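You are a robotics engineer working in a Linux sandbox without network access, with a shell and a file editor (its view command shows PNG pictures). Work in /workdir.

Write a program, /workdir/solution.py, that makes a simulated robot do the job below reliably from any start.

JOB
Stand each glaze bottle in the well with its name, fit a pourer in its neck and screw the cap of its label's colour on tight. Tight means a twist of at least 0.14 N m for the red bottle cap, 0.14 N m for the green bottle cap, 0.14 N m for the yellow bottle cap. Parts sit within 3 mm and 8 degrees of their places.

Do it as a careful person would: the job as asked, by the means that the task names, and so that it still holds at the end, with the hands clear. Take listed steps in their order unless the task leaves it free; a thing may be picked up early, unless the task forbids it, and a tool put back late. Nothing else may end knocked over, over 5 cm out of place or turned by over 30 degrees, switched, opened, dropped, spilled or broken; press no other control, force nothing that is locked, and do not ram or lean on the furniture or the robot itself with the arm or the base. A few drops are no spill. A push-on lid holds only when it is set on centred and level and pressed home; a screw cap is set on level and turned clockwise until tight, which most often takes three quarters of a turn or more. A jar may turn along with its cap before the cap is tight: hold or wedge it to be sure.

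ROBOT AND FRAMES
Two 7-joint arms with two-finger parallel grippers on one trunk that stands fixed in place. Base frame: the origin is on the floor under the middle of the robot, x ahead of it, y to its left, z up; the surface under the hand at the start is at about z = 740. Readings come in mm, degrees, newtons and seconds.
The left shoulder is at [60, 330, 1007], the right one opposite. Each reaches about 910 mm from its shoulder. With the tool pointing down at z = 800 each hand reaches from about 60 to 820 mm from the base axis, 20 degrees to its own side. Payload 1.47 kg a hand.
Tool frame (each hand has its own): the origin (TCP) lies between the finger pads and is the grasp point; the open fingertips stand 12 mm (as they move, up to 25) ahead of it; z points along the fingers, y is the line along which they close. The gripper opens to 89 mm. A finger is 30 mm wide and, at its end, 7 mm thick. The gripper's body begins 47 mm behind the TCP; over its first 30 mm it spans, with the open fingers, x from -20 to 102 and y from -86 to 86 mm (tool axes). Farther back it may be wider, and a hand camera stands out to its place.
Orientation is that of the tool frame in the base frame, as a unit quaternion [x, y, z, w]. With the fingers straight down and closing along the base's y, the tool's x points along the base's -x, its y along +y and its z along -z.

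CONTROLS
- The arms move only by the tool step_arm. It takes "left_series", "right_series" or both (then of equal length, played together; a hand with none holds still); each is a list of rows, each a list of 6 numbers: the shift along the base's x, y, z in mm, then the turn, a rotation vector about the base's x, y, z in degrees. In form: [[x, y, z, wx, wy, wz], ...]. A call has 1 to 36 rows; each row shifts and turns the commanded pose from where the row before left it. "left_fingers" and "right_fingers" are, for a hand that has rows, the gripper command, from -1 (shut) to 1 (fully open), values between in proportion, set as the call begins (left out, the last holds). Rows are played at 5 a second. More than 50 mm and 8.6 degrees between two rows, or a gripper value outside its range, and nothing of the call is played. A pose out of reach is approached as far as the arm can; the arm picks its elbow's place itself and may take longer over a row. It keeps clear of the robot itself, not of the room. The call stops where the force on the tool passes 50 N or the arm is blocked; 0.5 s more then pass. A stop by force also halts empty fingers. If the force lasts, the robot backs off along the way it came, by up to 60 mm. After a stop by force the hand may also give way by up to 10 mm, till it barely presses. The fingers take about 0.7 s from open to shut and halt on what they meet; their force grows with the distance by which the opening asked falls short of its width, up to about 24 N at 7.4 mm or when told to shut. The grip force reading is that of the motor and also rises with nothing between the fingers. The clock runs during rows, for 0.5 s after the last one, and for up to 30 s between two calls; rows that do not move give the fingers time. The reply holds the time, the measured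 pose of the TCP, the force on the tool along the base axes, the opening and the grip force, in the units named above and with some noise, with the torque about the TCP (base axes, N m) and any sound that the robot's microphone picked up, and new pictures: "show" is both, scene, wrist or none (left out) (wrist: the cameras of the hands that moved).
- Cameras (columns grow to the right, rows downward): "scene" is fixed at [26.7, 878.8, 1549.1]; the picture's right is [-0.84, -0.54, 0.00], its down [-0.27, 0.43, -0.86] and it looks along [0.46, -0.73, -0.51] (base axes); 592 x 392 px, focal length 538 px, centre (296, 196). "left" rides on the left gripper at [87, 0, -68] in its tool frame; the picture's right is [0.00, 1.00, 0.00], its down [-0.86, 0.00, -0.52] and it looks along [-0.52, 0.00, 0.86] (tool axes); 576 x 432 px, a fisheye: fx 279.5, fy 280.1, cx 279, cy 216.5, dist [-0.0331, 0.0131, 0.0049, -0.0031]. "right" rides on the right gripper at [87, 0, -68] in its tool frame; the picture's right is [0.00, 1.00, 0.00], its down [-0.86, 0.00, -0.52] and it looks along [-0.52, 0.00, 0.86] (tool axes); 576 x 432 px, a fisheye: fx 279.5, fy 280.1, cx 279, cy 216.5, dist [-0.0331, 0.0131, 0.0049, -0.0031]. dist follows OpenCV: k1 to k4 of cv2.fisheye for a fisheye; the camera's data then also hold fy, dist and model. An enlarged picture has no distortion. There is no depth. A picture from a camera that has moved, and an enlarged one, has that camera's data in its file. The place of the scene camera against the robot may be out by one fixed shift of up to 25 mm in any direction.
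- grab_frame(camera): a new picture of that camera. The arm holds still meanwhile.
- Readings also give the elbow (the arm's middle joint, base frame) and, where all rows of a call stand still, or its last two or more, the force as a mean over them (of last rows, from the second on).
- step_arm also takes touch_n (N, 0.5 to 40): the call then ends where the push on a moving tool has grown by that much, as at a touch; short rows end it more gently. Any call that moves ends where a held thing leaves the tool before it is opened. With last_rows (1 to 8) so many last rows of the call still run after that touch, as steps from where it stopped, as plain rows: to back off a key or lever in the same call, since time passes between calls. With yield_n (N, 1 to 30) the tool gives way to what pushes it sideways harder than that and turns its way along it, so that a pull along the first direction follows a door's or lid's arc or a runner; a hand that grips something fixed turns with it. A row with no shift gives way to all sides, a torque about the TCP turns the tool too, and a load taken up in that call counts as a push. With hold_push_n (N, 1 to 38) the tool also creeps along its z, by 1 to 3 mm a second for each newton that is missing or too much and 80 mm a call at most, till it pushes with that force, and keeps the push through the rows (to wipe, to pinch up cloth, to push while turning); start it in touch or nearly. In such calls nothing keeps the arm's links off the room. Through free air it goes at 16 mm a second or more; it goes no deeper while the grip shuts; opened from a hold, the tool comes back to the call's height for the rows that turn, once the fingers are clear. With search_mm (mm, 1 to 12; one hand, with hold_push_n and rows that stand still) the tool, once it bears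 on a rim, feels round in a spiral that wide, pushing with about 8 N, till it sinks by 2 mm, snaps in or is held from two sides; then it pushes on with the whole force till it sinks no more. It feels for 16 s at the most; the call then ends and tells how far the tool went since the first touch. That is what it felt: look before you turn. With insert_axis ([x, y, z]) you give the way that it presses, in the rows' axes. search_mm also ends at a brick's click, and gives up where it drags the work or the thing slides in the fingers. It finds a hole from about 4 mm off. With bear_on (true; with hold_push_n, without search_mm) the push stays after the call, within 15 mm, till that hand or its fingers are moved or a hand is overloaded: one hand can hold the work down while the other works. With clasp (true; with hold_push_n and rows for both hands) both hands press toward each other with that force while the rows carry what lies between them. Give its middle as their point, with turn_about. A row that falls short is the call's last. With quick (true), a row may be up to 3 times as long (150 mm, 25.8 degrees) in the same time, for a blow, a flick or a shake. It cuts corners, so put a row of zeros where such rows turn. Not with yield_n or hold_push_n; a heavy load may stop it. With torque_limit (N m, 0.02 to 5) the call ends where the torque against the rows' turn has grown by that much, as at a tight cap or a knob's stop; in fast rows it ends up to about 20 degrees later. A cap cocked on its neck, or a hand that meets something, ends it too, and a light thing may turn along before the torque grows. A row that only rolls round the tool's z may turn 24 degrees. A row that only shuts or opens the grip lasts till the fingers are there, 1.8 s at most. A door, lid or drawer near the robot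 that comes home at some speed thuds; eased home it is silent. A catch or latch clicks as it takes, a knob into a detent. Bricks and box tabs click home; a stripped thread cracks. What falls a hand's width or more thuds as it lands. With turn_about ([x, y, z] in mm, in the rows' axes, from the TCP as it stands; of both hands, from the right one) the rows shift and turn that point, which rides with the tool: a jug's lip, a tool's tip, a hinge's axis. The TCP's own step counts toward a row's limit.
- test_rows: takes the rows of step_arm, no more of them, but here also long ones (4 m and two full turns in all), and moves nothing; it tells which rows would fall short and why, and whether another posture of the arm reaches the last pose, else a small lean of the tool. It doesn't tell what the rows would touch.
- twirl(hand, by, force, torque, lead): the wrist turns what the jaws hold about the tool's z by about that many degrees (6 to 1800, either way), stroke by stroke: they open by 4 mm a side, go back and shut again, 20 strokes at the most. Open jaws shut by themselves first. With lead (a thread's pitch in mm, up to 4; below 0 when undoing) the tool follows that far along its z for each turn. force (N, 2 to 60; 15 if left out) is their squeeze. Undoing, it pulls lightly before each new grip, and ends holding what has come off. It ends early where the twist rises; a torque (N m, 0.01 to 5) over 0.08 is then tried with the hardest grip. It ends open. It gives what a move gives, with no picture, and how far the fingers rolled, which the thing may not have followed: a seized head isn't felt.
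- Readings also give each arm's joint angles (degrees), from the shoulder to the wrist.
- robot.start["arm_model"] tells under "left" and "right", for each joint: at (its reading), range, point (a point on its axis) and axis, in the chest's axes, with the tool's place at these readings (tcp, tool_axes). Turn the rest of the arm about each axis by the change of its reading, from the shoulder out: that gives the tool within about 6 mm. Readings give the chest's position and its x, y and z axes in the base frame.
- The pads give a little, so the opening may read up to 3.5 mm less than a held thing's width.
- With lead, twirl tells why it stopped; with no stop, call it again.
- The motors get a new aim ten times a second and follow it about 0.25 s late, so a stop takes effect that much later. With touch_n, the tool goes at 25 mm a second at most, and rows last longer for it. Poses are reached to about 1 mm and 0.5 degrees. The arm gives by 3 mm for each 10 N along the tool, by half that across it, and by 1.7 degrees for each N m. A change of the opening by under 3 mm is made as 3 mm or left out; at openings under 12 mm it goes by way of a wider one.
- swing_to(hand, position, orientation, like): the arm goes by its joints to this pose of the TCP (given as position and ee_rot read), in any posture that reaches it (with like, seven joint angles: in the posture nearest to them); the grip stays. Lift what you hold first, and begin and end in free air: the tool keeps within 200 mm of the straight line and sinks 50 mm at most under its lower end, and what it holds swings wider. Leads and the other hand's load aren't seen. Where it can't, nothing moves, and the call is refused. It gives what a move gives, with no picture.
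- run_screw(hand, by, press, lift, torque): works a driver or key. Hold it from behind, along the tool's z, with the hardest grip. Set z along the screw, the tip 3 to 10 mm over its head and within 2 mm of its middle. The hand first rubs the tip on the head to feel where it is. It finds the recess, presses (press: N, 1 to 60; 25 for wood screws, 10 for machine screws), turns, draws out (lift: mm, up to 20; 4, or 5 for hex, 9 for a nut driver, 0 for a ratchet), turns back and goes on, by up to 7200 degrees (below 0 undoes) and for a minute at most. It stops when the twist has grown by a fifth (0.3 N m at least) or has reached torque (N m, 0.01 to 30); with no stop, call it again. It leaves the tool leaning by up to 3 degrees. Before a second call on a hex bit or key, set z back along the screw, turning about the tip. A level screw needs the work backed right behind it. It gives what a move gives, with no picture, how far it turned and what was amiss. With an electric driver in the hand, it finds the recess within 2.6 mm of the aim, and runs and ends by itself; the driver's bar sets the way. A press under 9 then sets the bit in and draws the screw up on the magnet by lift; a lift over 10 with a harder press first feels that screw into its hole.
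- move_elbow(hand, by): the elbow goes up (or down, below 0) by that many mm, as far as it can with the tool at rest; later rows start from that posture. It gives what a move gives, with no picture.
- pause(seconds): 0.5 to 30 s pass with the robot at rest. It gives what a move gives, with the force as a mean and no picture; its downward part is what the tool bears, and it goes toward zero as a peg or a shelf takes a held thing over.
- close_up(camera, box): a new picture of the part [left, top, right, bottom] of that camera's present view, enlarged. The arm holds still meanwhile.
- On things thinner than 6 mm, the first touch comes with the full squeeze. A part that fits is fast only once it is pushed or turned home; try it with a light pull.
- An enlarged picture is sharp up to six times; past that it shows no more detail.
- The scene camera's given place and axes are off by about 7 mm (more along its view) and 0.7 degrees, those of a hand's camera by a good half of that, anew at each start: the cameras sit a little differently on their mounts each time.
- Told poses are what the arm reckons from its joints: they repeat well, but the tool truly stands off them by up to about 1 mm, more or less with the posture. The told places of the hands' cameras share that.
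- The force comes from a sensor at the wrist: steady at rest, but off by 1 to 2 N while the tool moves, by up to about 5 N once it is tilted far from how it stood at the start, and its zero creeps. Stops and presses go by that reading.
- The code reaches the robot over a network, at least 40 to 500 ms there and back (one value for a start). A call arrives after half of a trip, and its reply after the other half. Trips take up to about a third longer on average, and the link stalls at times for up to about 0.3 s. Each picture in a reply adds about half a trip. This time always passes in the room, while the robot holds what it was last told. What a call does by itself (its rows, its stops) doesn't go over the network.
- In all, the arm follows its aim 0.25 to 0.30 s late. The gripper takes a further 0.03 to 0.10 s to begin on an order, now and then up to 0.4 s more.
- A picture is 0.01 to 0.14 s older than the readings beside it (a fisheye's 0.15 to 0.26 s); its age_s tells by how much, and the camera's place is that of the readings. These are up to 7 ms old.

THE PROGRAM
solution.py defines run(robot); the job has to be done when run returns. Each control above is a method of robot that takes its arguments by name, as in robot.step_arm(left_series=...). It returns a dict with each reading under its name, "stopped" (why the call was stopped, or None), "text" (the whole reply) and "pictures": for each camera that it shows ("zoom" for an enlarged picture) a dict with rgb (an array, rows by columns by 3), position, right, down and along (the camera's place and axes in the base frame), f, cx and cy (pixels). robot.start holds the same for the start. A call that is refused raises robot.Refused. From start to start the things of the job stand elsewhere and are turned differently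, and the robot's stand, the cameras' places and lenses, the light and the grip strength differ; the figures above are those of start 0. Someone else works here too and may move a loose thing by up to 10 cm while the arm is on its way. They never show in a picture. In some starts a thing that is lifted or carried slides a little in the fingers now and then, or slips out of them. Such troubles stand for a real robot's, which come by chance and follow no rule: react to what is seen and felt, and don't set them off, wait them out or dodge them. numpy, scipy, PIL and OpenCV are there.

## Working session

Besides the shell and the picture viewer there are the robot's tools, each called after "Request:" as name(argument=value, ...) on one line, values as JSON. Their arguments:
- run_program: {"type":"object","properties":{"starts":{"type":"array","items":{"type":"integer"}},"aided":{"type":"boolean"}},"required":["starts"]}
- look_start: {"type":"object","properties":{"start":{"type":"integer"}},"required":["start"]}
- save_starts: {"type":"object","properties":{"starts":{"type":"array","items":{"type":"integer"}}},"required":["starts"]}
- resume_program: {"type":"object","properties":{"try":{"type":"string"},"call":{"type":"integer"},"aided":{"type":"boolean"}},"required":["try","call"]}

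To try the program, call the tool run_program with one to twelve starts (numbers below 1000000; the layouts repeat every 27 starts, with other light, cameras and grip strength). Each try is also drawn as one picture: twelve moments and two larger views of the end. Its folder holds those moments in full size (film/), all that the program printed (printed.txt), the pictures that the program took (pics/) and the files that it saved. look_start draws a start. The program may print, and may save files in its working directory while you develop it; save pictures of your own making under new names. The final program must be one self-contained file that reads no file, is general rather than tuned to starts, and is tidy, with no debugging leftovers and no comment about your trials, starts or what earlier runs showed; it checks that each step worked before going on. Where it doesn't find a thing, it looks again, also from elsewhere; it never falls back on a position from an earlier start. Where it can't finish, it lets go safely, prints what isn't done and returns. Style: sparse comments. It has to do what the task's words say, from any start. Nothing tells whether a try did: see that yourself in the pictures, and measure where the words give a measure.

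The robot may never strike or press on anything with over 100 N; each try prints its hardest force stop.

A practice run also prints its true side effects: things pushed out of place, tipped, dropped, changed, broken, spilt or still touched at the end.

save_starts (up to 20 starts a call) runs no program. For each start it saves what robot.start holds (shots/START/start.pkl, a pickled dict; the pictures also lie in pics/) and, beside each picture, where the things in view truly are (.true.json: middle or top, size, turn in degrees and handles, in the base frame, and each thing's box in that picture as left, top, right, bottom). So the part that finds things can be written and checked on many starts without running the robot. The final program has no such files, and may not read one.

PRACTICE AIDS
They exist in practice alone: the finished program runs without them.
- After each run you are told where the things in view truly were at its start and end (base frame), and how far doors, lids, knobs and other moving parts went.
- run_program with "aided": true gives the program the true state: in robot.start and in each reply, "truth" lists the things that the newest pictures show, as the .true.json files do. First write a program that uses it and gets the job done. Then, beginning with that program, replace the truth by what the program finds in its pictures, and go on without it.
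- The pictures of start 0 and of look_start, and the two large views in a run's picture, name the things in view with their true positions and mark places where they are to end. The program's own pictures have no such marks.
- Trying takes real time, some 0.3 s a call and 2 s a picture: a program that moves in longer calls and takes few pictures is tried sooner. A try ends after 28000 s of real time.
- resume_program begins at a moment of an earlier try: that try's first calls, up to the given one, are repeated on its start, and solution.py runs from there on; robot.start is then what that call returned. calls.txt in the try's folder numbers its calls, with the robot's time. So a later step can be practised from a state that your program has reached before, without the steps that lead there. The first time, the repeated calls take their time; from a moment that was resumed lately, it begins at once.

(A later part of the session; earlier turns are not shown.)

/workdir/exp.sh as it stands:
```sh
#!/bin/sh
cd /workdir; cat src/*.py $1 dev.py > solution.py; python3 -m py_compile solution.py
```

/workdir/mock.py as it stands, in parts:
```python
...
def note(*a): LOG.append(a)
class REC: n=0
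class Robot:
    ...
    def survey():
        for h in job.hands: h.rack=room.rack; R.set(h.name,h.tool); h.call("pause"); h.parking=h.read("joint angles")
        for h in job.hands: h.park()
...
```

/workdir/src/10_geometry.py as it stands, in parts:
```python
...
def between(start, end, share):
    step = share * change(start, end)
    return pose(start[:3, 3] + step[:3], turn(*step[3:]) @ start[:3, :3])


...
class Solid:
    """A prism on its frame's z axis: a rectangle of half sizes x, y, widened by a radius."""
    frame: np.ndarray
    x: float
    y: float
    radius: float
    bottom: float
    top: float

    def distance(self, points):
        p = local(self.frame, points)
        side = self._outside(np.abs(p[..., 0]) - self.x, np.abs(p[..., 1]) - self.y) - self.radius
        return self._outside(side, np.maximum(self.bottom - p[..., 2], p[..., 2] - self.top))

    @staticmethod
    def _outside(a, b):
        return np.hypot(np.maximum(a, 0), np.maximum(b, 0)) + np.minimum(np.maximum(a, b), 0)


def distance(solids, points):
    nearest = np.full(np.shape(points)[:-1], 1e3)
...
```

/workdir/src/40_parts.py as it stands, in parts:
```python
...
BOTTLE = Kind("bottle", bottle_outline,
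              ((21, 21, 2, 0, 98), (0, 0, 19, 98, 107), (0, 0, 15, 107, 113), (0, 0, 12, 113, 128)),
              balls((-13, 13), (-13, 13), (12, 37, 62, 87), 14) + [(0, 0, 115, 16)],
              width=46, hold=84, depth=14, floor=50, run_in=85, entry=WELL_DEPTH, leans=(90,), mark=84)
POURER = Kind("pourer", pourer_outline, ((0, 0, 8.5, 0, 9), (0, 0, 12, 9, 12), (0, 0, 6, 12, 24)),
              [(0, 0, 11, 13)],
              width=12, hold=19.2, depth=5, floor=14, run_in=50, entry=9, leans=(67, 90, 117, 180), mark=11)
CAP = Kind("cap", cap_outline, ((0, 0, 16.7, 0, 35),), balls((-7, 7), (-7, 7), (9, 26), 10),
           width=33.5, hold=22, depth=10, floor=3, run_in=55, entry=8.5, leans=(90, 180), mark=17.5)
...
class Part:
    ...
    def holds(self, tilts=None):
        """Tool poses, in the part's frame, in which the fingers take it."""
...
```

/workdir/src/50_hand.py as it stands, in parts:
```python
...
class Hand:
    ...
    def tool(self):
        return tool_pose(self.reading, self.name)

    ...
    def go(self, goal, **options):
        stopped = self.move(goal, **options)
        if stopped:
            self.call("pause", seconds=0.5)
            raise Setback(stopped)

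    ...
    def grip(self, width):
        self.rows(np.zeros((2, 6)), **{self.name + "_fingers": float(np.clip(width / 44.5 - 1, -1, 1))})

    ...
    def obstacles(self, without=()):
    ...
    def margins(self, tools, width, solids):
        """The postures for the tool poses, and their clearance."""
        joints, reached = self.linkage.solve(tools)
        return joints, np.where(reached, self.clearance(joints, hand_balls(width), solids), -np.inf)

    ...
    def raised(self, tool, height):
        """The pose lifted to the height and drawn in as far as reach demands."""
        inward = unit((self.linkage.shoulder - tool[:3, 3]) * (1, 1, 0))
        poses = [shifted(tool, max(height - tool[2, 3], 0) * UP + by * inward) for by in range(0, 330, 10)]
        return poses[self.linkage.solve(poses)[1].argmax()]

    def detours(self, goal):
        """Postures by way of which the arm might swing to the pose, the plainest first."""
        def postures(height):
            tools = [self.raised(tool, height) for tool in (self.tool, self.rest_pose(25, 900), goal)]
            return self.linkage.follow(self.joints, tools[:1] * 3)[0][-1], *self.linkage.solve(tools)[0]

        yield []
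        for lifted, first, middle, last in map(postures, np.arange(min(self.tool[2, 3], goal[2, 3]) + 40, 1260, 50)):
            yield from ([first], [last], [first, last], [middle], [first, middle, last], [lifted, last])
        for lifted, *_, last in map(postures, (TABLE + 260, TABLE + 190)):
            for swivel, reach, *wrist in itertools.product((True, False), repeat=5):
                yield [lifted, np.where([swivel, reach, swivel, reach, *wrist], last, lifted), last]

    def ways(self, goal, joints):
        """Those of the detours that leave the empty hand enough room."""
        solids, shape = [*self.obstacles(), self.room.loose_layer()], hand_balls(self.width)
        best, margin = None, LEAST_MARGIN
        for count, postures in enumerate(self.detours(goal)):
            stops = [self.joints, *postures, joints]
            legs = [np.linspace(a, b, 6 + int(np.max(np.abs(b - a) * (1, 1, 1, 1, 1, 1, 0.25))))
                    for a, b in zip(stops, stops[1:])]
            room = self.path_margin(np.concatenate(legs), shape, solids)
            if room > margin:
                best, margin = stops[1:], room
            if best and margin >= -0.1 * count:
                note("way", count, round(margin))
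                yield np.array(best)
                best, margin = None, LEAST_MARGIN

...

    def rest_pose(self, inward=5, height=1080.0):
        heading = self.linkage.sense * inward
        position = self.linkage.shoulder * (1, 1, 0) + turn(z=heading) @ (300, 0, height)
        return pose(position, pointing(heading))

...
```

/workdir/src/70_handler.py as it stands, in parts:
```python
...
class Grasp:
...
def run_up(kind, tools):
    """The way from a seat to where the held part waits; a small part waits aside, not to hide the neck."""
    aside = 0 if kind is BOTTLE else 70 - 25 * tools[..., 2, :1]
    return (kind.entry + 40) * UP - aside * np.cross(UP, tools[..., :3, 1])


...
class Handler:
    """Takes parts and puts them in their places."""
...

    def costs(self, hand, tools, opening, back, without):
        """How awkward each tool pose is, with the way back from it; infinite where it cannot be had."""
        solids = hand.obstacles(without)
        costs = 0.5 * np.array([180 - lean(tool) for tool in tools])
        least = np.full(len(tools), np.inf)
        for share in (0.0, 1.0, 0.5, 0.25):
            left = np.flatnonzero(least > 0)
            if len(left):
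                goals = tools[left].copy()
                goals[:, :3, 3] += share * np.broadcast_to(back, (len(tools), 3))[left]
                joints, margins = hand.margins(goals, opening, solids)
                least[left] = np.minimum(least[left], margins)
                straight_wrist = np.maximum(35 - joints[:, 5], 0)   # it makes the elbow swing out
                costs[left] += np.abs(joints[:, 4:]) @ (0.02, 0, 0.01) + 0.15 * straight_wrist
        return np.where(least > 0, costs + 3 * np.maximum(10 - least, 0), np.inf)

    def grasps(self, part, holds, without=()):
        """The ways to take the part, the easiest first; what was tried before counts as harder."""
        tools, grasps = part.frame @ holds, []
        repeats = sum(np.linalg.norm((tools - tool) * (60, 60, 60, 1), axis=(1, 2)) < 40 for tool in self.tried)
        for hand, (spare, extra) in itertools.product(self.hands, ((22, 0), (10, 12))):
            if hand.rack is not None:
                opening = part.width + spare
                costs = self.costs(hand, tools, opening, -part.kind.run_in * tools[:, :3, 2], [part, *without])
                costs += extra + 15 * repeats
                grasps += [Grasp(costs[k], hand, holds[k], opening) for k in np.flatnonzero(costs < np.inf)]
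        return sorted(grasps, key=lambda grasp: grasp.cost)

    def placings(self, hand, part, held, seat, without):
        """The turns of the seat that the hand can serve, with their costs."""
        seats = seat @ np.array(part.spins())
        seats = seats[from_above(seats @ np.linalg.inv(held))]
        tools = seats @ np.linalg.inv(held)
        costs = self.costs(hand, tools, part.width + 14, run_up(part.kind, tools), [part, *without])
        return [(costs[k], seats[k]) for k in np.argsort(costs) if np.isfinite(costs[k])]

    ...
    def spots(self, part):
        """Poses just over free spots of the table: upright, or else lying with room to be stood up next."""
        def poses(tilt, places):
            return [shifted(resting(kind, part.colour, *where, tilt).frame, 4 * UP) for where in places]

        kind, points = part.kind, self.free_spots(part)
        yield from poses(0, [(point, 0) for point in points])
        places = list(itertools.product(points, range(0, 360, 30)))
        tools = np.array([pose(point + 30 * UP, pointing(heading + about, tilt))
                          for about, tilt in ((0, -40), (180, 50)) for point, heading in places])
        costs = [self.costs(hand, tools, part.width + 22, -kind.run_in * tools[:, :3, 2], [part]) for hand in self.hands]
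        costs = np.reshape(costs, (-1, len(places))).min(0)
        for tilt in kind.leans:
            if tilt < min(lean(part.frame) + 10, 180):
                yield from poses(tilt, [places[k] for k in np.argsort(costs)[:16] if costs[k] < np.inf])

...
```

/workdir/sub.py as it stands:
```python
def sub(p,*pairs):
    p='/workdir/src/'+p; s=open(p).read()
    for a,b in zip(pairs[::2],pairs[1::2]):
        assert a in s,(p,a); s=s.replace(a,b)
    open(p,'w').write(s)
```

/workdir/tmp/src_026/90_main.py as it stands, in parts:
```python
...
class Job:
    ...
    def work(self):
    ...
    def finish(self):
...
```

```bash
cd /workdir && cat > tmp/p.py <<'EOF'
from sub import sub
sub('50_hand.py','''            tools = [self.raised(tool, height) for tool in (self.tool, self.rest_pose(25, 900), goal)]
''','''            tools = [self.raised(tool, height) for tool in (self.tool, *middles, goal)]
''','''        yield []
        for lifted, first, middle, last in map(postures, np.arange(min(self.tool[2, 3], goal[2, 3]) + 40, 1260, 50)):
            yield from ([first], [last], [first, last], [middle], [first, middle, last], [lifted, last])
''','''        yield []
        middles = [self.rest_pose(25, 900, away) for away in (300, 440)]
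        for lifted, first, near, far, last in map(postures, np.arange(min(self.tool[2, 3], goal[2, 3]) + 40, 1260, 50)):
            yield from ([first], [last], [first, last], [lifted, last], [near], [far],
                        [first, near, last], [lifted, far, last])
''','''    def rest_pose(self, inward=5, height=1080.0):''','''    def rest_pose(self, inward=5, height=1080.0, away=300.0):''','''@ (300, 0, height)''','''@ (away, 0, height)''',
'''margin >= -0.1 * count''','''margin >= -0.07 * count''')
sub('70_handler.py','''    def costs(self, hand, tools, opening, back, without):
        """How awkward each tool pose is, with the way back from it; infinite where it cannot be had."""
        solids = hand.obstacles(without)
''','''    def costs(self, hand, tools, opening, without, back=None):
        """How awkward each tool pose is, with the way back from it; infinite where it cannot be had."""
        solids = hand.obstacles(without)
        back = -without[0].kind.run_in * tools[:, :3, 2] if back is None else back
''','''self.costs(hand, tools, opening, -part.kind.run_in * tools[:, :3, 2], [part, *without])''','''self.costs(hand, tools, opening, [part, *without])''',
'''        costs = self.costs(hand, tools, part.width + 14, run_up(part.kind, tools), [part, *without])
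''','''        costs = np.maximum(*(self.costs(hand, tools, part.width + 14, [part, *without], back)
                             for back in (run_up(part.kind, tools), None)))
''','''self.costs(hand, tools, part.width + 22, -kind.run_in * tools[:, :3, 2], [part])''','''self.costs(hand, tools, part.width + 22, [part])''')
sub('70_handler.py','''    def costs(self, hand, tools, opening, without, back=None):
        """How awkward each tool pose is, with the way back from it; infinite where it cannot be had."""
        solids = hand.obstacles(without)
        back = -without[0].kind.run_in * tools[:, :3, 2] if back is None else back
''','''    @staticmethod
    def costs(hand, part, tools, spare, without=(), back=None):
        """How awkward each tool pose at the part is, with the way back from it; infinite if it cannot be had."""
        solids = hand.obstacles([part, *without])
        back = -part.kind.run_in * tools[:, :3, 2] if back is None else back
''','''hand.margins(goals, opening, solids)''','''hand.margins(goals, part.width + spare, solids)''',
'''share * np.broadcast_to(back, (len(tools), 3))[left]''','''share * back[left]''',
'''                opening = part.width + spare
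                costs = self.costs(hand, tools, opening, [part, *without])
                costs += extra + 15 * repeats
                grasps += [Grasp(costs[k], hand, holds[k], opening) for k in np.flatnonzero(costs < np.inf)]
''','''                costs = self.costs(hand, part, tools, spare, without) + extra + 15 * repeats
                grasps += [Grasp(costs[k], hand, holds[k], part.width + spare) for k in np.flatnonzero(costs < np.inf)]
''','''        costs = np.maximum(*(self.costs(hand, tools, part.width + 14, [part, *without], back)
                             for back in (run_up(part.kind, tools), None)))
''','''        costs = np.maximum(self.costs(hand, part, tools, 14, without),
                           self.costs(hand, part, tools, 14, without, run_up(part.kind, tools)))
''','''self.costs(hand, tools, part.width + 22, [part])''','''self.costs(hand, part, tools, 22)''')
EOF
PYTHONPATH=. python3 tmp/p.py; cat > tmp/e3.py <<'EOF'


def run(robot):
    """Lets parts fall at random moments of the carry."""
    job=Job(robot); job.survey()
    rng=np.random.default_rng(int(robot.start['left_position'][0]*10)+SEED)
    picks={k:rng.integers(3) for k in (BOTTLE,POURER,CAP)}; count=dict.fromkeys(picks,-1)
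    carry=Handler.carry
    def dropping(self,hand,seat,planned,without=()):
        k=hand.part.kind
        if seat[2,3]>748:
            count[k]+=1
            if count[k]==picks[k] and rng.random()<(0.6 if k is BOTTLE else 1):
                stops=planned[1]; hand.go(stops[0]); hand.go(stops[1]); share=max(0,rng.uniform(-0.4,0.8))
                hand.go(between(stops[1],stops[2],share))
                print('drop',hand.part,hand.part.frame[:3,3].round(),REC.n); note('DROP')
                hand.grip(hand.width+12); hand.grip(0)
        return carry(self,hand,seat,planned,without)
    Handler.carry=dropping
    job.work(); job.finish()
SEED=1
EOF
./exp.sh tmp/e3.py; (python3 mock.py "[0,-3,-4]" > tmp/mock.txt 2>&1 &)
```

```text
(no output)
```

Request:
run_program(starts=[1,2,3,4,5,8,18,26], aided=true)

```text
start 1: the program ran to its end; ended at 1212 s after 707 calls; force stops 0; side effects: none; picture: runs/029_start1/film.png
truly, at the start (base frame, mm): cherry glaze bottle middle [400.0, 39.0, 804.0], turned -38.0 degrees; white pourer middle [469.0, -361.0, 752.0], turned 20.0 degrees; apple glaze bottle middle [664.0, 18.0, 804.0], turned 105.0 degrees; white pourer middle [698.0, -164.0, 752.0], turned -43.0 degrees; chilli glaze bottle middle [561.0, 83.0, 804.0], turned 103.0 degrees; white pourer middle [618.0, -351.0, 752.0], turned -141.0 degrees; red bottle cap middle [685.0, -385.0, 757.0], turned 109.0 degrees; green bottle cap middle [543.0, -492.0, 757.0], turned -155.0 degrees; yellow bottle cap middle [612.0, -407.0, 757.0], turned -27.0 degrees; ripe cherry middle [533.0, 288.0, 754.0], turned -115.0 degrees; ripe cherry middle [587.0, 289.0, 754.0], turned 44.0 degrees; brass thumb nut middle [673.0, 252.0, 759.0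], turned -90.0 degrees; ripe cherry middle [533.0, 340.0, 754.0], turned 178.0 degrees; coil spring middle [725.0, 252.0, 777.0], turned -90.0 degrees; shallow cherry dish middle [560.0, 340.0, 746.0], turned -90.0 degrees; ripe cherry middle [587.0, 339.0, 754.0], turned -23.0 degrees
truly, at the end (base frame, mm): cherry glaze bottle middle [525.0, -85.0, 816.0], turned 1.0 degrees; white pourer middle [525.0, -245.0, 883.0], turned 35.0 degrees; apple glaze bottle middle [525.0, -165.0, 816.0], turned 89.0 degrees; chilli glaze bottle middle [525.0, -245.0, 816.0], turned 91.0 degrees; white pourer middle [525.0, -165.0, 883.0], turned -179.0 degrees; red bottle cap middle [525.0, -85.0, 883.0], turned 80.0 degrees; green bottle cap middle [525.0, -165.0, 883.0], turned -135.0 degrees; yellow bottle cap middle [525.0, -245.0, 883.0], turned 18.0 degrees; ripe cherry middle [533.0, 288.0, 754.0], turned -115.0 degrees; ripe cherry middle [533.0, 340.0, 754.0], turned 178.0 degrees; ripe cherry middle [534.0, 393.0, 754.0], turned 111.0 degrees; shallow cherry dish middle [560.0, 340.0, 746.0], turned -90.0 degrees; ripe cherry middle [587.0, 289.0, 754.0], turned 44.0 degrees; ripe cherry middle [587.0, 339.0, 754.0], turned -23.0 degrees; ripe cherry middle [586.0, 390.0, 754.0], turned -90.0 degrees; brass thumb nut middle [673.0, 304.0, 759.0], turned -90.0 degrees
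drop green bottle [655.  22. 888.] 110
apple: the green bottle left the fingers
drop white pourer [ 541. -271.  920.] 261
apple: the white pourer left the fingers
apple: the white pourer left the fingers
apple: the white pourer is not where it was
apple: the white pourer left the fingers
apple: the white pourer left the fingers
drop green cap [ 520. -422.  924.] 611
apple: the green cap left the fingers

start 2: the program ran to its end; ended at 935 s after 485 calls; force stops 0; side effects: none; picture: runs/029_start2/film.png
truly, at the start (base frame, mm): cherry glaze bottle middle [779.0, 61.0, 804.0], turned -122.0 degrees; white pourer middle [795.0, -503.0, 752.0], turned 20.0 degrees; apple glaze bottle middle [621.0, 26.0, 804.0], turned -85.0 degrees; white pourer middle [748.0, -481.0, 752.0], turned -135.0 degrees; chilli glaze bottle middle [631.0, 117.0, 804.0], turned 63.0 degrees; white pourer middle [726.0, -167.0, 752.0], turned 150.0 degrees; red bottle cap middle [614.0, -368.0, 757.0], turned 106.0 degrees; green bottle cap middle [694.0, -355.0, 757.0], turned 89.0 degrees; yellow bottle cap middle [652.0, -95.0, 757.0], turned 88.0 degrees; ripe cherry middle [583.0, 288.0, 754.0], turned -115.0 degrees; ripe cherry middle [583.0, 341.0, 754.0], turned 178.0 degrees; bottling leaflet middle [874.0, -208.0, 873.0], turned -94.0 degrees; ripe cherry middle [637.0, 290.0, 754.0], turned 44.0 degrees; shallow cherry dish middle [610.0, 340.0, 746.0], turned -90.0 degrees; ripe cherry middle [637.0, 339.0, 754.0], turned -23.0 degrees; ripe cherry middle [584.0, 393.0, 754.0], turned 111.0 degrees
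truly, at the end (base frame, mm): cherry glaze bottle middle [576.0, -84.0, 816.0], turned -180.0 degrees; white pourer middle [575.0, -166.0, 883.0], turned -40.0 degrees; apple glaze bottle middle [576.0, -165.0, 816.0], turned 1.0 degrees; white pourer middle [812.0, -420.0, 754.0], turned -136.0 degrees; chilli glaze bottle middle [575.0, -245.0, 816.0], turned 2.0 degrees; white pourer middle [575.0, -245.0, 883.0], turned 122.0 degrees; red bottle cap middle [496.0, -425.0, 757.0], turned 151.0 degrees; green bottle cap middle [576.0, -165.0, 883.0], turned -102.0 degrees; yellow bottle cap middle [575.0, -245.0, 883.0], turned 61.0 degrees; ripe cherry middle [583.0, 288.0, 754.0], turned -115.0 degrees; ripe cherry middle [583.0, 341.0, 754.0], turned 178.0 degrees; ripe cherry middle [584.0, 393.0, 754.0], turned 111.0 degrees; shallow cherry dish middle [610.0, 340.0, 746.0], turned -90.0 degrees; ripe cherry middle [637.0, 290.0, 754.0], turned 44.0 degrees; ripe cherry middle [637.0, 339.0, 754.0], turned -23.0 degrees; ripe cherry middle [636.0, 390.0, 754.0], turned -90.0 degrees
drop red bottle [780.  61. 827.] 146
cherry: the red bottle left the fingers
drop white pourer [ 747. -482.  920.] 237
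apple: the white pourer left the fingers
apple: the right hand has no free way to [ 782. -480.  826.]
cherry: the right hand has no free way to [ 782. -480.  826.]
apple: the right hand has no free way to [ 782. -480.  826.]
cherry: the right hand has no free way to [ 782. -480.  826.]
apple: the right hand has no free way to [ 782. -480.  826.]
cherry: the right hand has no free way to [ 782. -480.  826.]
apple: the right hand has no free way to [ 782. -480.  826.]
cherry: the right hand has no free way to [ 782. -480.  826.]
cherry: no hand can take the white pourer to its place
cherry: no hand can take the white pourer to its place
cherry: no hand can take the white pourer to its place
drop green cap [ 683. -344.  923.] 359
apple: the green cap left the fingers
Not done for the cherry bottle: fit its pourer, screw its cap on.

start 3: the program ran to its end; ended at 1146 s after 657 calls; force stops 0; side effects: none; picture: runs/029_start3/film.png
truly, at the start (base frame, mm): cherry glaze bottle middle [358.0, 9.0, 804.0], turned -39.0 degrees; white pourer middle [401.0, -107.0, 752.0], turned 88.0 degrees; apple glaze bottle middle [688.0, 41.0, 804.0], turned -49.0 degrees; white pourer middle [646.0, -268.0, 752.0], turned -54.0 degrees; chilli glaze bottle middle [550.0, 114.0, 804.0], turned 50.0 degrees; white pourer middle [617.0, -341.0, 752.0], turned 113.0 degrees; red bottle cap middle [715.0, -114.0, 757.0], turned -174.0 degrees; green bottle cap middle [692.0, -423.0, 757.0], turned -54.0 degrees; yellow bottle cap middle [647.0, -149.0, 757.0], turned -144.0 degrees; ripe cherry middle [533.0, 338.0, 754.0], turned -115.0 degrees; ripe cherry middle [587.0, 340.0, 754.0], turned 44.0 degrees; ripe cherry middle [533.0, 391.0, 754.0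], turned 178.0 degrees; shallow cherry dish middle [560.0, 390.0, 746.0], turned -90.0 degrees; brass thumb nut middle [673.0, 302.0, 759.0], turned -90.0 degrees; ripe cherry middle [587.0, 389.0, 754.0], turned -23.0 degrees; ripe cherry middle [534.0, 443.0, 754.0], turned 111.0 degrees
truly, at the end (base frame, mm): cherry glaze bottle middle [525.0, -35.0, 816.0], turned 0.0 degrees; white pourer middle [525.0, -35.0, 883.0], turned 88.0 degrees; apple glaze bottle middle [525.0, -115.0, 816.0], turned 179.0 degrees; white pourer middle [525.0, -115.0, 883.0], turned -84.0 degrees; chilli glaze bottle middle [525.0, -194.0, 816.0], turned 1.0 degrees; white pourer middle [525.0, -194.0, 883.0], turned 152.0 degrees; red bottle cap middle [525.0, -35.0, 883.0], turned 111.0 degrees; green bottle cap middle [525.0, -115.0, 883.0], turned 15.0 degrees; yellow bottle cap middle [525.0, -194.0, 883.0], turned -113.0 degrees; ripe cherry middle [533.0, 338.0, 754.0], turned -115.0 degrees; ripe cherry middle [533.0, 391.0, 754.0], turned 178.0 degrees; ripe cherry middle [534.0, 443.0, 754.0], turned 111.0 degrees; ripe cherry middle [587.0, 340.0, 754.0], turned 44.0 degrees; shallow cherry dish middle [560.0, 390.0, 746.0], turned -90.0 degrees; ripe cherry middle [587.0, 389.0, 754.0], turned -23.0 degrees; ripe cherry middle [585.0, 440.0, 754.0], turned -90.0 degrees
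apple: the green bottle left the fingers
apple: the green bottle left the fingers
drop white pourer [ 648. -268.  921.] 298
chilli: the white pourer left the fingers
drop green cap [ 692. -423.  922.] 554
apple: the green cap left the fingers

start 4: the program ran to its end; ended at 1026 s after 579 calls; force stops 0; side effects: none; picture: runs/029_start4/film.png
truly, at the start (base frame, mm): cherry glaze bottle middle [740.0, 162.0, 804.0], turned 137.0 degrees; white pourer middle [782.0, -242.0, 752.0], turned 13.0 degrees; apple glaze bottle middle [719.0, 33.0, 804.0], turned -128.0 degrees; white pourer middle [421.0, -155.0, 752.0], turned 74.0 degrees; chilli glaze bottle middle [711.0, -77.0, 804.0], turned -114.0 degrees; white pourer middle [638.0, -179.0, 752.0], turned -118.0 degrees; red bottle cap middle [719.0, -182.0, 757.0], turned 57.0 degrees; green bottle cap middle [844.0, -394.0, 757.0], turned 34.0 degrees; yellow bottle cap middle [492.0, -304.0, 757.0], turned 56.0 degrees; ripe cherry middle [583.0, 388.0, 754.0], turned -115.0 degrees; ripe cherry middle [637.0, 390.0, 754.0], turned 44.0 degrees; ripe cherry middle [583.0, 441.0, 754.0], turned 178.0 degrees; brass thumb nut middle [723.0, 352.0, 759.0], turned -90.0 degrees; shallow cherry dish middle [610.0, 440.0, 746.0], turned -90.0 degrees; ripe cherry middle [637.0, 439.0, 754.0], turned -23.0 degrees
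truly, at the end (base frame, mm): cherry glaze bottle middle [575.0, 16.0, 816.0], turned 1.0 degrees; white pourer middle [575.0, 15.0, 883.0], turned 51.0 degrees; apple glaze bottle middle [575.0, -64.0, 816.0], turned -179.0 degrees; white pourer middle [576.0, -65.0, 883.0], turned 71.0 degrees; chilli glaze bottle middle [575.0, -144.0, 816.0], turned -89.0 degrees; red bottle cap middle [575.0, 16.0, 883.0], turned -151.0 degrees; green bottle cap middle [575.0, -64.0, 883.0], turned -10.0 degrees; yellow bottle cap middle [575.0, -144.0, 883.0], turned 121.0 degrees; ripe cherry middle [583.0, 388.0, 754.0], turned -115.0 degrees; ripe cherry middle [583.0, 441.0, 754.0], turned 178.0 degrees; ripe cherry middle [637.0, 390.0, 754.0], turned 44.0 degrees; ripe cherry middle [584.0, 493.0, 754.0], turned 111.0 degrees; shallow cherry dish middle [610.0, 440.0, 746.0], turned -90.0 degrees; ripe cherry middle [637.0, 439.0, 754.0], turned -23.0 degrees
drop red bottle [649.  81. 825.] 152
cherry: the red bottle left the fingers
drop white pourer [ 432. -141.  920.] 239
apple: the white pourer left the fingers
cherry: the white pourer is not where it was
drop yellow cap [ 498. -255.  925.] 338
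chilli: the yellow cap left the fingers

start 5: the program ran to its end; ended at 1352 s after 893 calls; force stops 0; side effects: none; picture: runs/029_start5/film.png
truly, at the start (base frame, mm): cherry glaze bottle middle [608.0, 86.0, 804.0], turned 70.0 degrees; white pourer middle [422.0, -220.0, 752.0], turned -78.0 degrees; apple glaze bottle middle [495.0, -13.0, 804.0], turned -36.0 degrees; white pourer middle [688.0, -87.0, 752.0], turned -136.0 degrees; chilli glaze bottle middle [600.0, 215.0, 804.0], turned 150.0 degrees; white pourer middle [612.0, -370.0, 752.0], turned -30.0 degrees; red bottle cap middle [452.0, -360.0, 757.0], turned 78.0 degrees; green bottle cap middle [388.0, -146.0, 757.0], turned 146.0 degrees; yellow bottle cap middle [475.0, -150.0, 757.0], turned -1.0 degrees
truly, at the end (base frame, mm): cherry glaze bottle middle [575.0, -35.0, 816.0], turned 0.0 degrees; white pourer middle [576.0, -36.0, 883.0], turned -63.0 degrees; apple glaze bottle middle [576.0, -114.0, 816.0], turned 1.0 degrees; white pourer middle [576.0, -114.0, 883.0], turned -135.0 degrees; chilli glaze bottle middle [575.0, -196.0, 816.0], turned -180.0 degrees; white pourer middle [530.0, -492.0, 751.0], turned -3.0 degrees; red bottle cap middle [264.0, -489.0, 757.0], turned 42.0 degrees; green bottle cap middle [576.0, -114.0, 883.0], turned 56.0 degrees; yellow bottle cap middle [475.0, -150.0, 757.0], turned -1.0 degrees; ripe cherry middle [583.0, 338.0, 754.0], turned -115.0 degrees; ripe cherry middle [583.0, 391.0, 754.0], turned 178.0 degrees; ripe cherry middle [584.0, 443.0, 754.0], turned 111.0 degrees; shallow cherry dish middle [610.0, 390.0, 746.0], turned -90.0 degrees; ripe cherry middle [637.0, 340.0, 754.0], turned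 44.0 degrees; ripe cherry middle [637.0, 389.0, 754.0], turned -23.0 degrees; ripe cherry middle [635.0, 440.0, 754.0], turned -90.0 degrees
drop yellow bottle [599. 215. 888.] 84
chilli: the yellow bottle left the fingers
chilli: the yellow bottle left the fingers
drop white pourer [ 535. -255.  919.] 327
chilli: the white pourer left the fingers
chilli: stopped in row 2 (right hand): the force on the tool changed by as much as was asked; the commanded pose now lies on the row's line, as far along as the tool got
chilli: stopped in row 2 (right hand): the force on the tool changed by as much as was asked; the commanded pose now lies on the row's line, as far along as the tool got
chilli: stopped in row 2 (right hand): the force on the tool changed by as much as was asked; the commanded pose now lies on the row's line, as far along as the tool got
chilli: stopped in row 2 (right hand): the force on the tool changed by as much as was asked; the commanded pose now lies on the row's line, as far along as the tool got
chilli: stopped in row 2 (right hand): the force on the tool changed by as much as was asked; the commanded pose now lies on the row's line, as far along as the tool got
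apple: the green cap is not where it was
drop red cap [ 486. -204.  922.] 455
cherry: the red cap left the fingers
cherry: no red cap is in sight
cherry: no red cap is in sight
cherry: no red cap is in sight
cherry: no red cap is in sight
cherry: no red cap is in sight
cherry: no red cap is in sight
cherry: no red cap is in sight
Not done for the cherry bottle: screw its cap on.
Not done for the chilli bottle: fit its pourer, screw its cap on.

start 8: the program ran to its end; ended at 512 s after 372 calls; force stops 0; side effects: none; picture: runs/029_start8/film.png
truly, at the start (base frame, mm): cherry glaze bottle middle [652.0, 33.0, 804.0], turned -153.0 degrees; white pourer middle [881.0, -469.0, 752.0], turned 84.0 degrees; apple glaze bottle middle [772.0, 26.0, 804.0], turned -22.0 degrees; white pourer middle [545.0, -407.0, 752.0], turned 156.0 degrees; chilli glaze bottle middle [452.0, -169.0, 804.0], turned 75.0 degrees; white pourer middle [676.0, -174.0, 752.0], turned -142.0 degrees; red bottle cap middle [719.0, -241.0, 757.0], turned 7.0 degrees; green bottle cap middle [669.0, -119.0, 757.0], turned 174.0 degrees; yellow bottle cap middle [646.0, -472.0, 757.0], turned 134.0 degrees; ripe cherry middle [583.0, 288.0, 754.0], turned -115.0 degrees; ripe cherry middle [637.0, 290.0, 754.0], turned 44.0 degrees; ripe cherry middle [583.0, 341.0, 754.0], turned 178.0 degrees; brass thumb nut middle [723.0, 252.0, 759.0], turned -90.0 degrees; shallow cherry dish middle [610.0, 340.0, 746.0], turned -90.0 degrees; ripe cherry middle [637.0, 339.0, 754.0], turned -23.0 degrees; ripe cherry middle [584.0, 393.0, 754.0], turned 111.0 degrees
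truly, at the end (base frame, mm): cherry glaze bottle middle [576.0, -84.0, 816.0], turned -90.0 degrees; white pourer middle [576.0, -164.0, 883.0], turned -5.0 degrees; apple glaze bottle middle [575.0, -164.0, 816.0], turned 0.0 degrees; white pourer middle [394.0, 13.0, 752.0], turned -149.0 degrees; chilli glaze bottle middle [575.0, -245.0, 816.0], turned 90.0 degrees; white pourer middle [575.0, -246.0, 883.0], turned -111.0 degrees; red bottle cap middle [719.0, -241.0, 757.0], turned 7.0 degrees; green bottle cap middle [669.0, -119.0, 757.0], turned 174.0 degrees; yellow bottle cap middle [646.0, -472.0, 757.0], turned 134.0 degrees; ripe cherry middle [583.0, 288.0, 754.0], turned -115.0 degrees; ripe cherry middle [583.0, 341.0, 754.0], turned 178.0 degrees; ripe cherry middle [637.0, 290.0, 754.0], turned 44.0 degrees; shallow cherry dish middle [610.0, 340.0, 746.0], turned -90.0 degrees; ripe cherry middle [637.0, 339.0, 754.0], turned -23.0 degrees; ripe cherry middle [584.0, 393.0, 754.0], turned 111.0 degrees; brass thumb nut middle [723.0, 252.0, 759.0], turned -90.0 degrees
drop green bottle [773.  25. 889.] 122
apple: the green bottle left the fingers
drop white pourer [ 515. -168.  919.] 285
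cherry: the white pourer left the fingers
cherry: the right hand has no free way to [422. -31. 798.]
cherry: the right hand has no free way to [412. -15. 813.]
cherry: the right hand has no free way to [422. -31. 798.]
cherry: the right hand has no free way to [412. -15. 813.]
cherry: the right hand has no free way to [422. -31. 798.]
cherry: the right hand has no free way to [412. -15. 813.]
cherry: the right hand has no free way to [422. -31. 798.]
chilli: the right hand has no free way to [ 663. -457.  829.]
chilli: the right hand has no free way to [ 653. -451.  829.]
apple: the right hand has no free way to [ 669. -119.  832.]
chilli: the right hand has no free way to [ 640. -451.  829.]
apple: the right hand has no free way to [ 669. -119.  832.]
chilli: the right hand has no free way to [ 640. -451.  829.]
apple: the right hand has no free way to [ 678. -110.  831.]
chilli: the right hand has no free way to [ 658. -453.  829.]
apple: the right hand has no free way to [ 678. -128.  831.]
chilli: the right hand has no free way to [ 663. -457.  829.]
apple: the right hand has no free way to [ 669. -119.  832.]
chilli: the right hand has no free way to [ 653. -451.  829.]
apple: the right hand has no free way to [ 669. -119.  832.]
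chilli: the right hand has no free way to [ 640. -451.  829.]
apple: the right hand has no free way to [ 678. -110.  831.]
Not done for the cherry bottle: fit its pourer, screw its cap on.
Not done for the apple bottle: screw its cap on.
Not done for the chilli bottle: screw its cap on.

start 18: the program ran to its end; ended at 1071 s after 630 calls; force stops 0; side effects: none; picture: runs/029_start18/film.png
truly, at the start (base frame, mm): cherry glaze bottle middle [695.0, 224.0, 804.0], turned -28.0 degrees; white pourer middle [578.0, -385.0, 752.0], turned 94.0 degrees; apple glaze bottle middle [622.0, 67.0, 804.0], turned 174.0 degrees; white pourer middle [640.0, -6.0, 752.0], turned -145.0 degrees; chilli glaze bottle middle [569.0, 290.0, 804.0], turned -54.0 degrees; white pourer middle [686.0, -367.0, 752.0], turned 180.0 degrees; red bottle cap middle [595.0, -225.0, 757.0], turned 59.0 degrees; green bottle cap middle [680.0, -269.0, 757.0], turned 8.0 degrees; yellow bottle cap middle [386.0, -356.0, 757.0], turned -166.0 degrees; ripe cherry middle [533.0, 388.0, 754.0], turned -115.0 degrees; ripe cherry middle [587.0, 390.0, 754.0], turned 44.0 degrees; ripe cherry middle [533.0, 441.0, 754.0], turned 178.0 degrees; brass thumb nut middle [673.0, 352.0, 759.0], turned -90.0 degrees; shallow cherry dish middle [560.0, 440.0, 746.0], turned -90.0 degrees; ripe cherry middle [587.0, 439.0, 754.0], turned -23.0 degrees; brass thumb nut middle [673.0, 404.0, 759.0], turned -90.0 degrees
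truly, at the end (base frame, mm): cherry glaze bottle middle [525.0, 15.0, 816.0], turned -89.0 degrees; white pourer middle [525.0, -145.0, 883.0], turned 101.0 degrees; apple glaze bottle middle [525.0, -64.0, 816.0], turned 180.0 degrees; white pourer middle [525.0, 15.0, 883.0], turned -2.0 degrees; chilli glaze bottle middle [525.0, -145.0, 816.0], turned 3.0 degrees; white pourer middle [525.0, -65.0, 883.0], turned 166.0 degrees; red bottle cap middle [525.0, 15.0, 883.0], turned -77.0 degrees; green bottle cap middle [525.0, -64.0, 883.0], turned 24.0 degrees; yellow bottle cap middle [525.0, -145.0, 883.0], turned -133.0 degrees; ripe cherry middle [533.0, 388.0, 754.0], turned -115.0 degrees; ripe cherry middle [533.0, 441.0, 754.0], turned 178.0 degrees; ripe cherry middle [587.0, 390.0, 754.0], turned 44.0 degrees; ripe cherry middle [534.0, 493.0, 754.0], turned 111.0 degrees; shallow cherry dish middle [560.0, 440.0, 746.0], turned -90.0 degrees; ripe cherry middle [587.0, 439.0, 754.0], turned -23.0 degrees; ripe cherry middle [585.0, 490.0, 754.0], turned -90.0 degrees
drop yellow bottle [555. 155. 887.] 91
chilli: the yellow bottle left the fingers
drop white pourer [640.  -7. 920.] 288
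apple: the white pourer left the fingers
drop red cap [ 597. -224.  924.] 430
cherry: the red cap left the fingers

start 26: the program ran to its end; ended at 1108 s after 591 calls; force stops 0; side effects: none; picture: runs/029_start26/film.png
truly, at the start (base frame, mm): cherry glaze bottle middle [700.0, -44.0, 804.0], turned 32.0 degrees; white pourer middle [765.0, -194.0, 752.0], turned -19.0 degrees; apple glaze bottle middle [681.0, 92.0, 804.0], turned 40.0 degrees; white pourer middle [560.0, -260.0, 752.0], turned -121.0 degrees; chilli glaze bottle middle [773.0, 176.0, 804.0], turned 101.0 degrees; white pourer middle [570.0, -413.0, 752.0], turned -4.0 degrees; red bottle cap middle [768.0, -340.0, 757.0], turned 102.0 degrees; green bottle cap middle [855.0, -426.0, 757.0], turned 70.0 degrees; yellow bottle cap middle [721.0, -123.0, 757.0], turned 25.0 degrees; ripe cherry middle [583.0, 388.0, 754.0], turned -115.0 degrees; ripe cherry middle [637.0, 390.0, 754.0], turned 44.0 degrees; ripe cherry middle [583.0, 441.0, 754.0], turned 178.0 degrees
truly, at the end (base frame, mm): cherry glaze bottle middle [575.0, 15.0, 816.0], turned 0.0 degrees; white pourer middle [576.0, 15.0, 883.0], turned -68.0 degrees; apple glaze bottle middle [575.0, -65.0, 816.0], turned 91.0 degrees; white pourer middle [575.0, -65.0, 883.0], turned -89.0 degrees; chilli glaze bottle middle [575.0, -145.0, 816.0], turned 91.0 degrees; white pourer middle [575.0, -145.0, 883.0], turned -18.0 degrees; red bottle cap middle [692.0, -409.0, 757.0], turned 143.0 degrees; green bottle cap middle [575.0, -65.0, 883.0], turned 23.0 degrees; yellow bottle cap middle [575.0, -145.0, 883.0], turned 11.0 degrees; ripe cherry middle [583.0, 388.0, 754.0], turned -115.0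 degrees; ripe cherry middle [583.0, 441.0, 754.0], turned 178.0 degrees; ripe cherry middle [637.0, 390.0, 754.0], turned 44.0 degrees; ripe cherry middle [584.0, 493.0, 754.0], turned 111.0 degrees; shallow cherry dish middle [610.0, 440.0, 746.0], turned -90.0 degrees; ripe cherry middle [637.0, 439.0, 754.0], turned -23.0 degrees
drop yellow bottle [758. 176. 888.] 82
chilli: the yellow bottle left the fingers
drop white pourer [607. -84. 920.] 238
cherry: the white pourer left the fingers
cherry: the white pourer left the fingers
drop red cap [ 748. -338.  924.] 583
cherry: the red cap left the fingers
cherry: no hand can take the red cap to its place
cherry: no hand can take the red cap to its place
cherry: no hand can take the red cap to its place
cherry: no hand can take the red cap to its place
cherry: no hand can take the red cap to its place
Not done for the cherry bottle: screw its cap on.
```

```bash
cd /workdir && cat tmp/mock.txt | tail -100; wc -l src/*.py; cat build.sh exp.sh
```

```text
5 -3 green bottle lean 90 head -97 [494.   9.] rel [-81. 125.] 25 2 55 [] False
6 -3 green cap lean 90 head -20 [ 698. -114.] rel [123. -49.] 25 2 54 [] False
8 -3 white pourer lean 117 head 162 [ 683. -227.] rel [107. -61.] 808 9 69 ['apple: the right hand has no free way to [ 669. -119.  831.]', 'apple: the right hand has no free way to [ 676. -130.  831.]', 'apple: the right hand has no free way to [ 678. -110.  831.]', 'apple: the right hand has no free way to [ 678. -128.  831.]', 'cherry: the right hand has no free way to [404.   0. 821.]', 'cherry: the right hand has no free way to [412. -13. 815.]', 'cherry: the right hand has no free way to [417. -22. 808.]', 'cherry: the right hand has no free way to [423. -33. 797.]', 'chilli: the right hand has no free way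 to [ 640. -449.  827.]', 'chilli: the right hand has no free way to [ 652. -449.  827.]', 'chilli: the right hand has no free way to [ 663. -455.  827.]'] True
9 -3 white pourer lean 67 head -134 [ 530. -388.] rel [ -47. -274.] 33 2 43 [] False
  238 src/10_geometry.py
   80 src/20_view.py
  176 src/30_fit.py
  226 src/40_parts.py
  335 src/50_hand.py
  182 src/60_scout.py
  268 src/70_handler.py
  116 src/90_main.py
 1621 total
#!/bin/sh
cd /workdir
if [ "$1" = final ]; then cat src/*.py | grep -v -E '^\s*(note\(|KEEP)' > solution.py; else cat src/*.py dev.py > solution.py; fi
python3 -m py_compile solution.py
#!/bin/sh
cd /workdir; cat src/*.py $1 dev.py > solution.py; python3 -m py_compile solution.py
```

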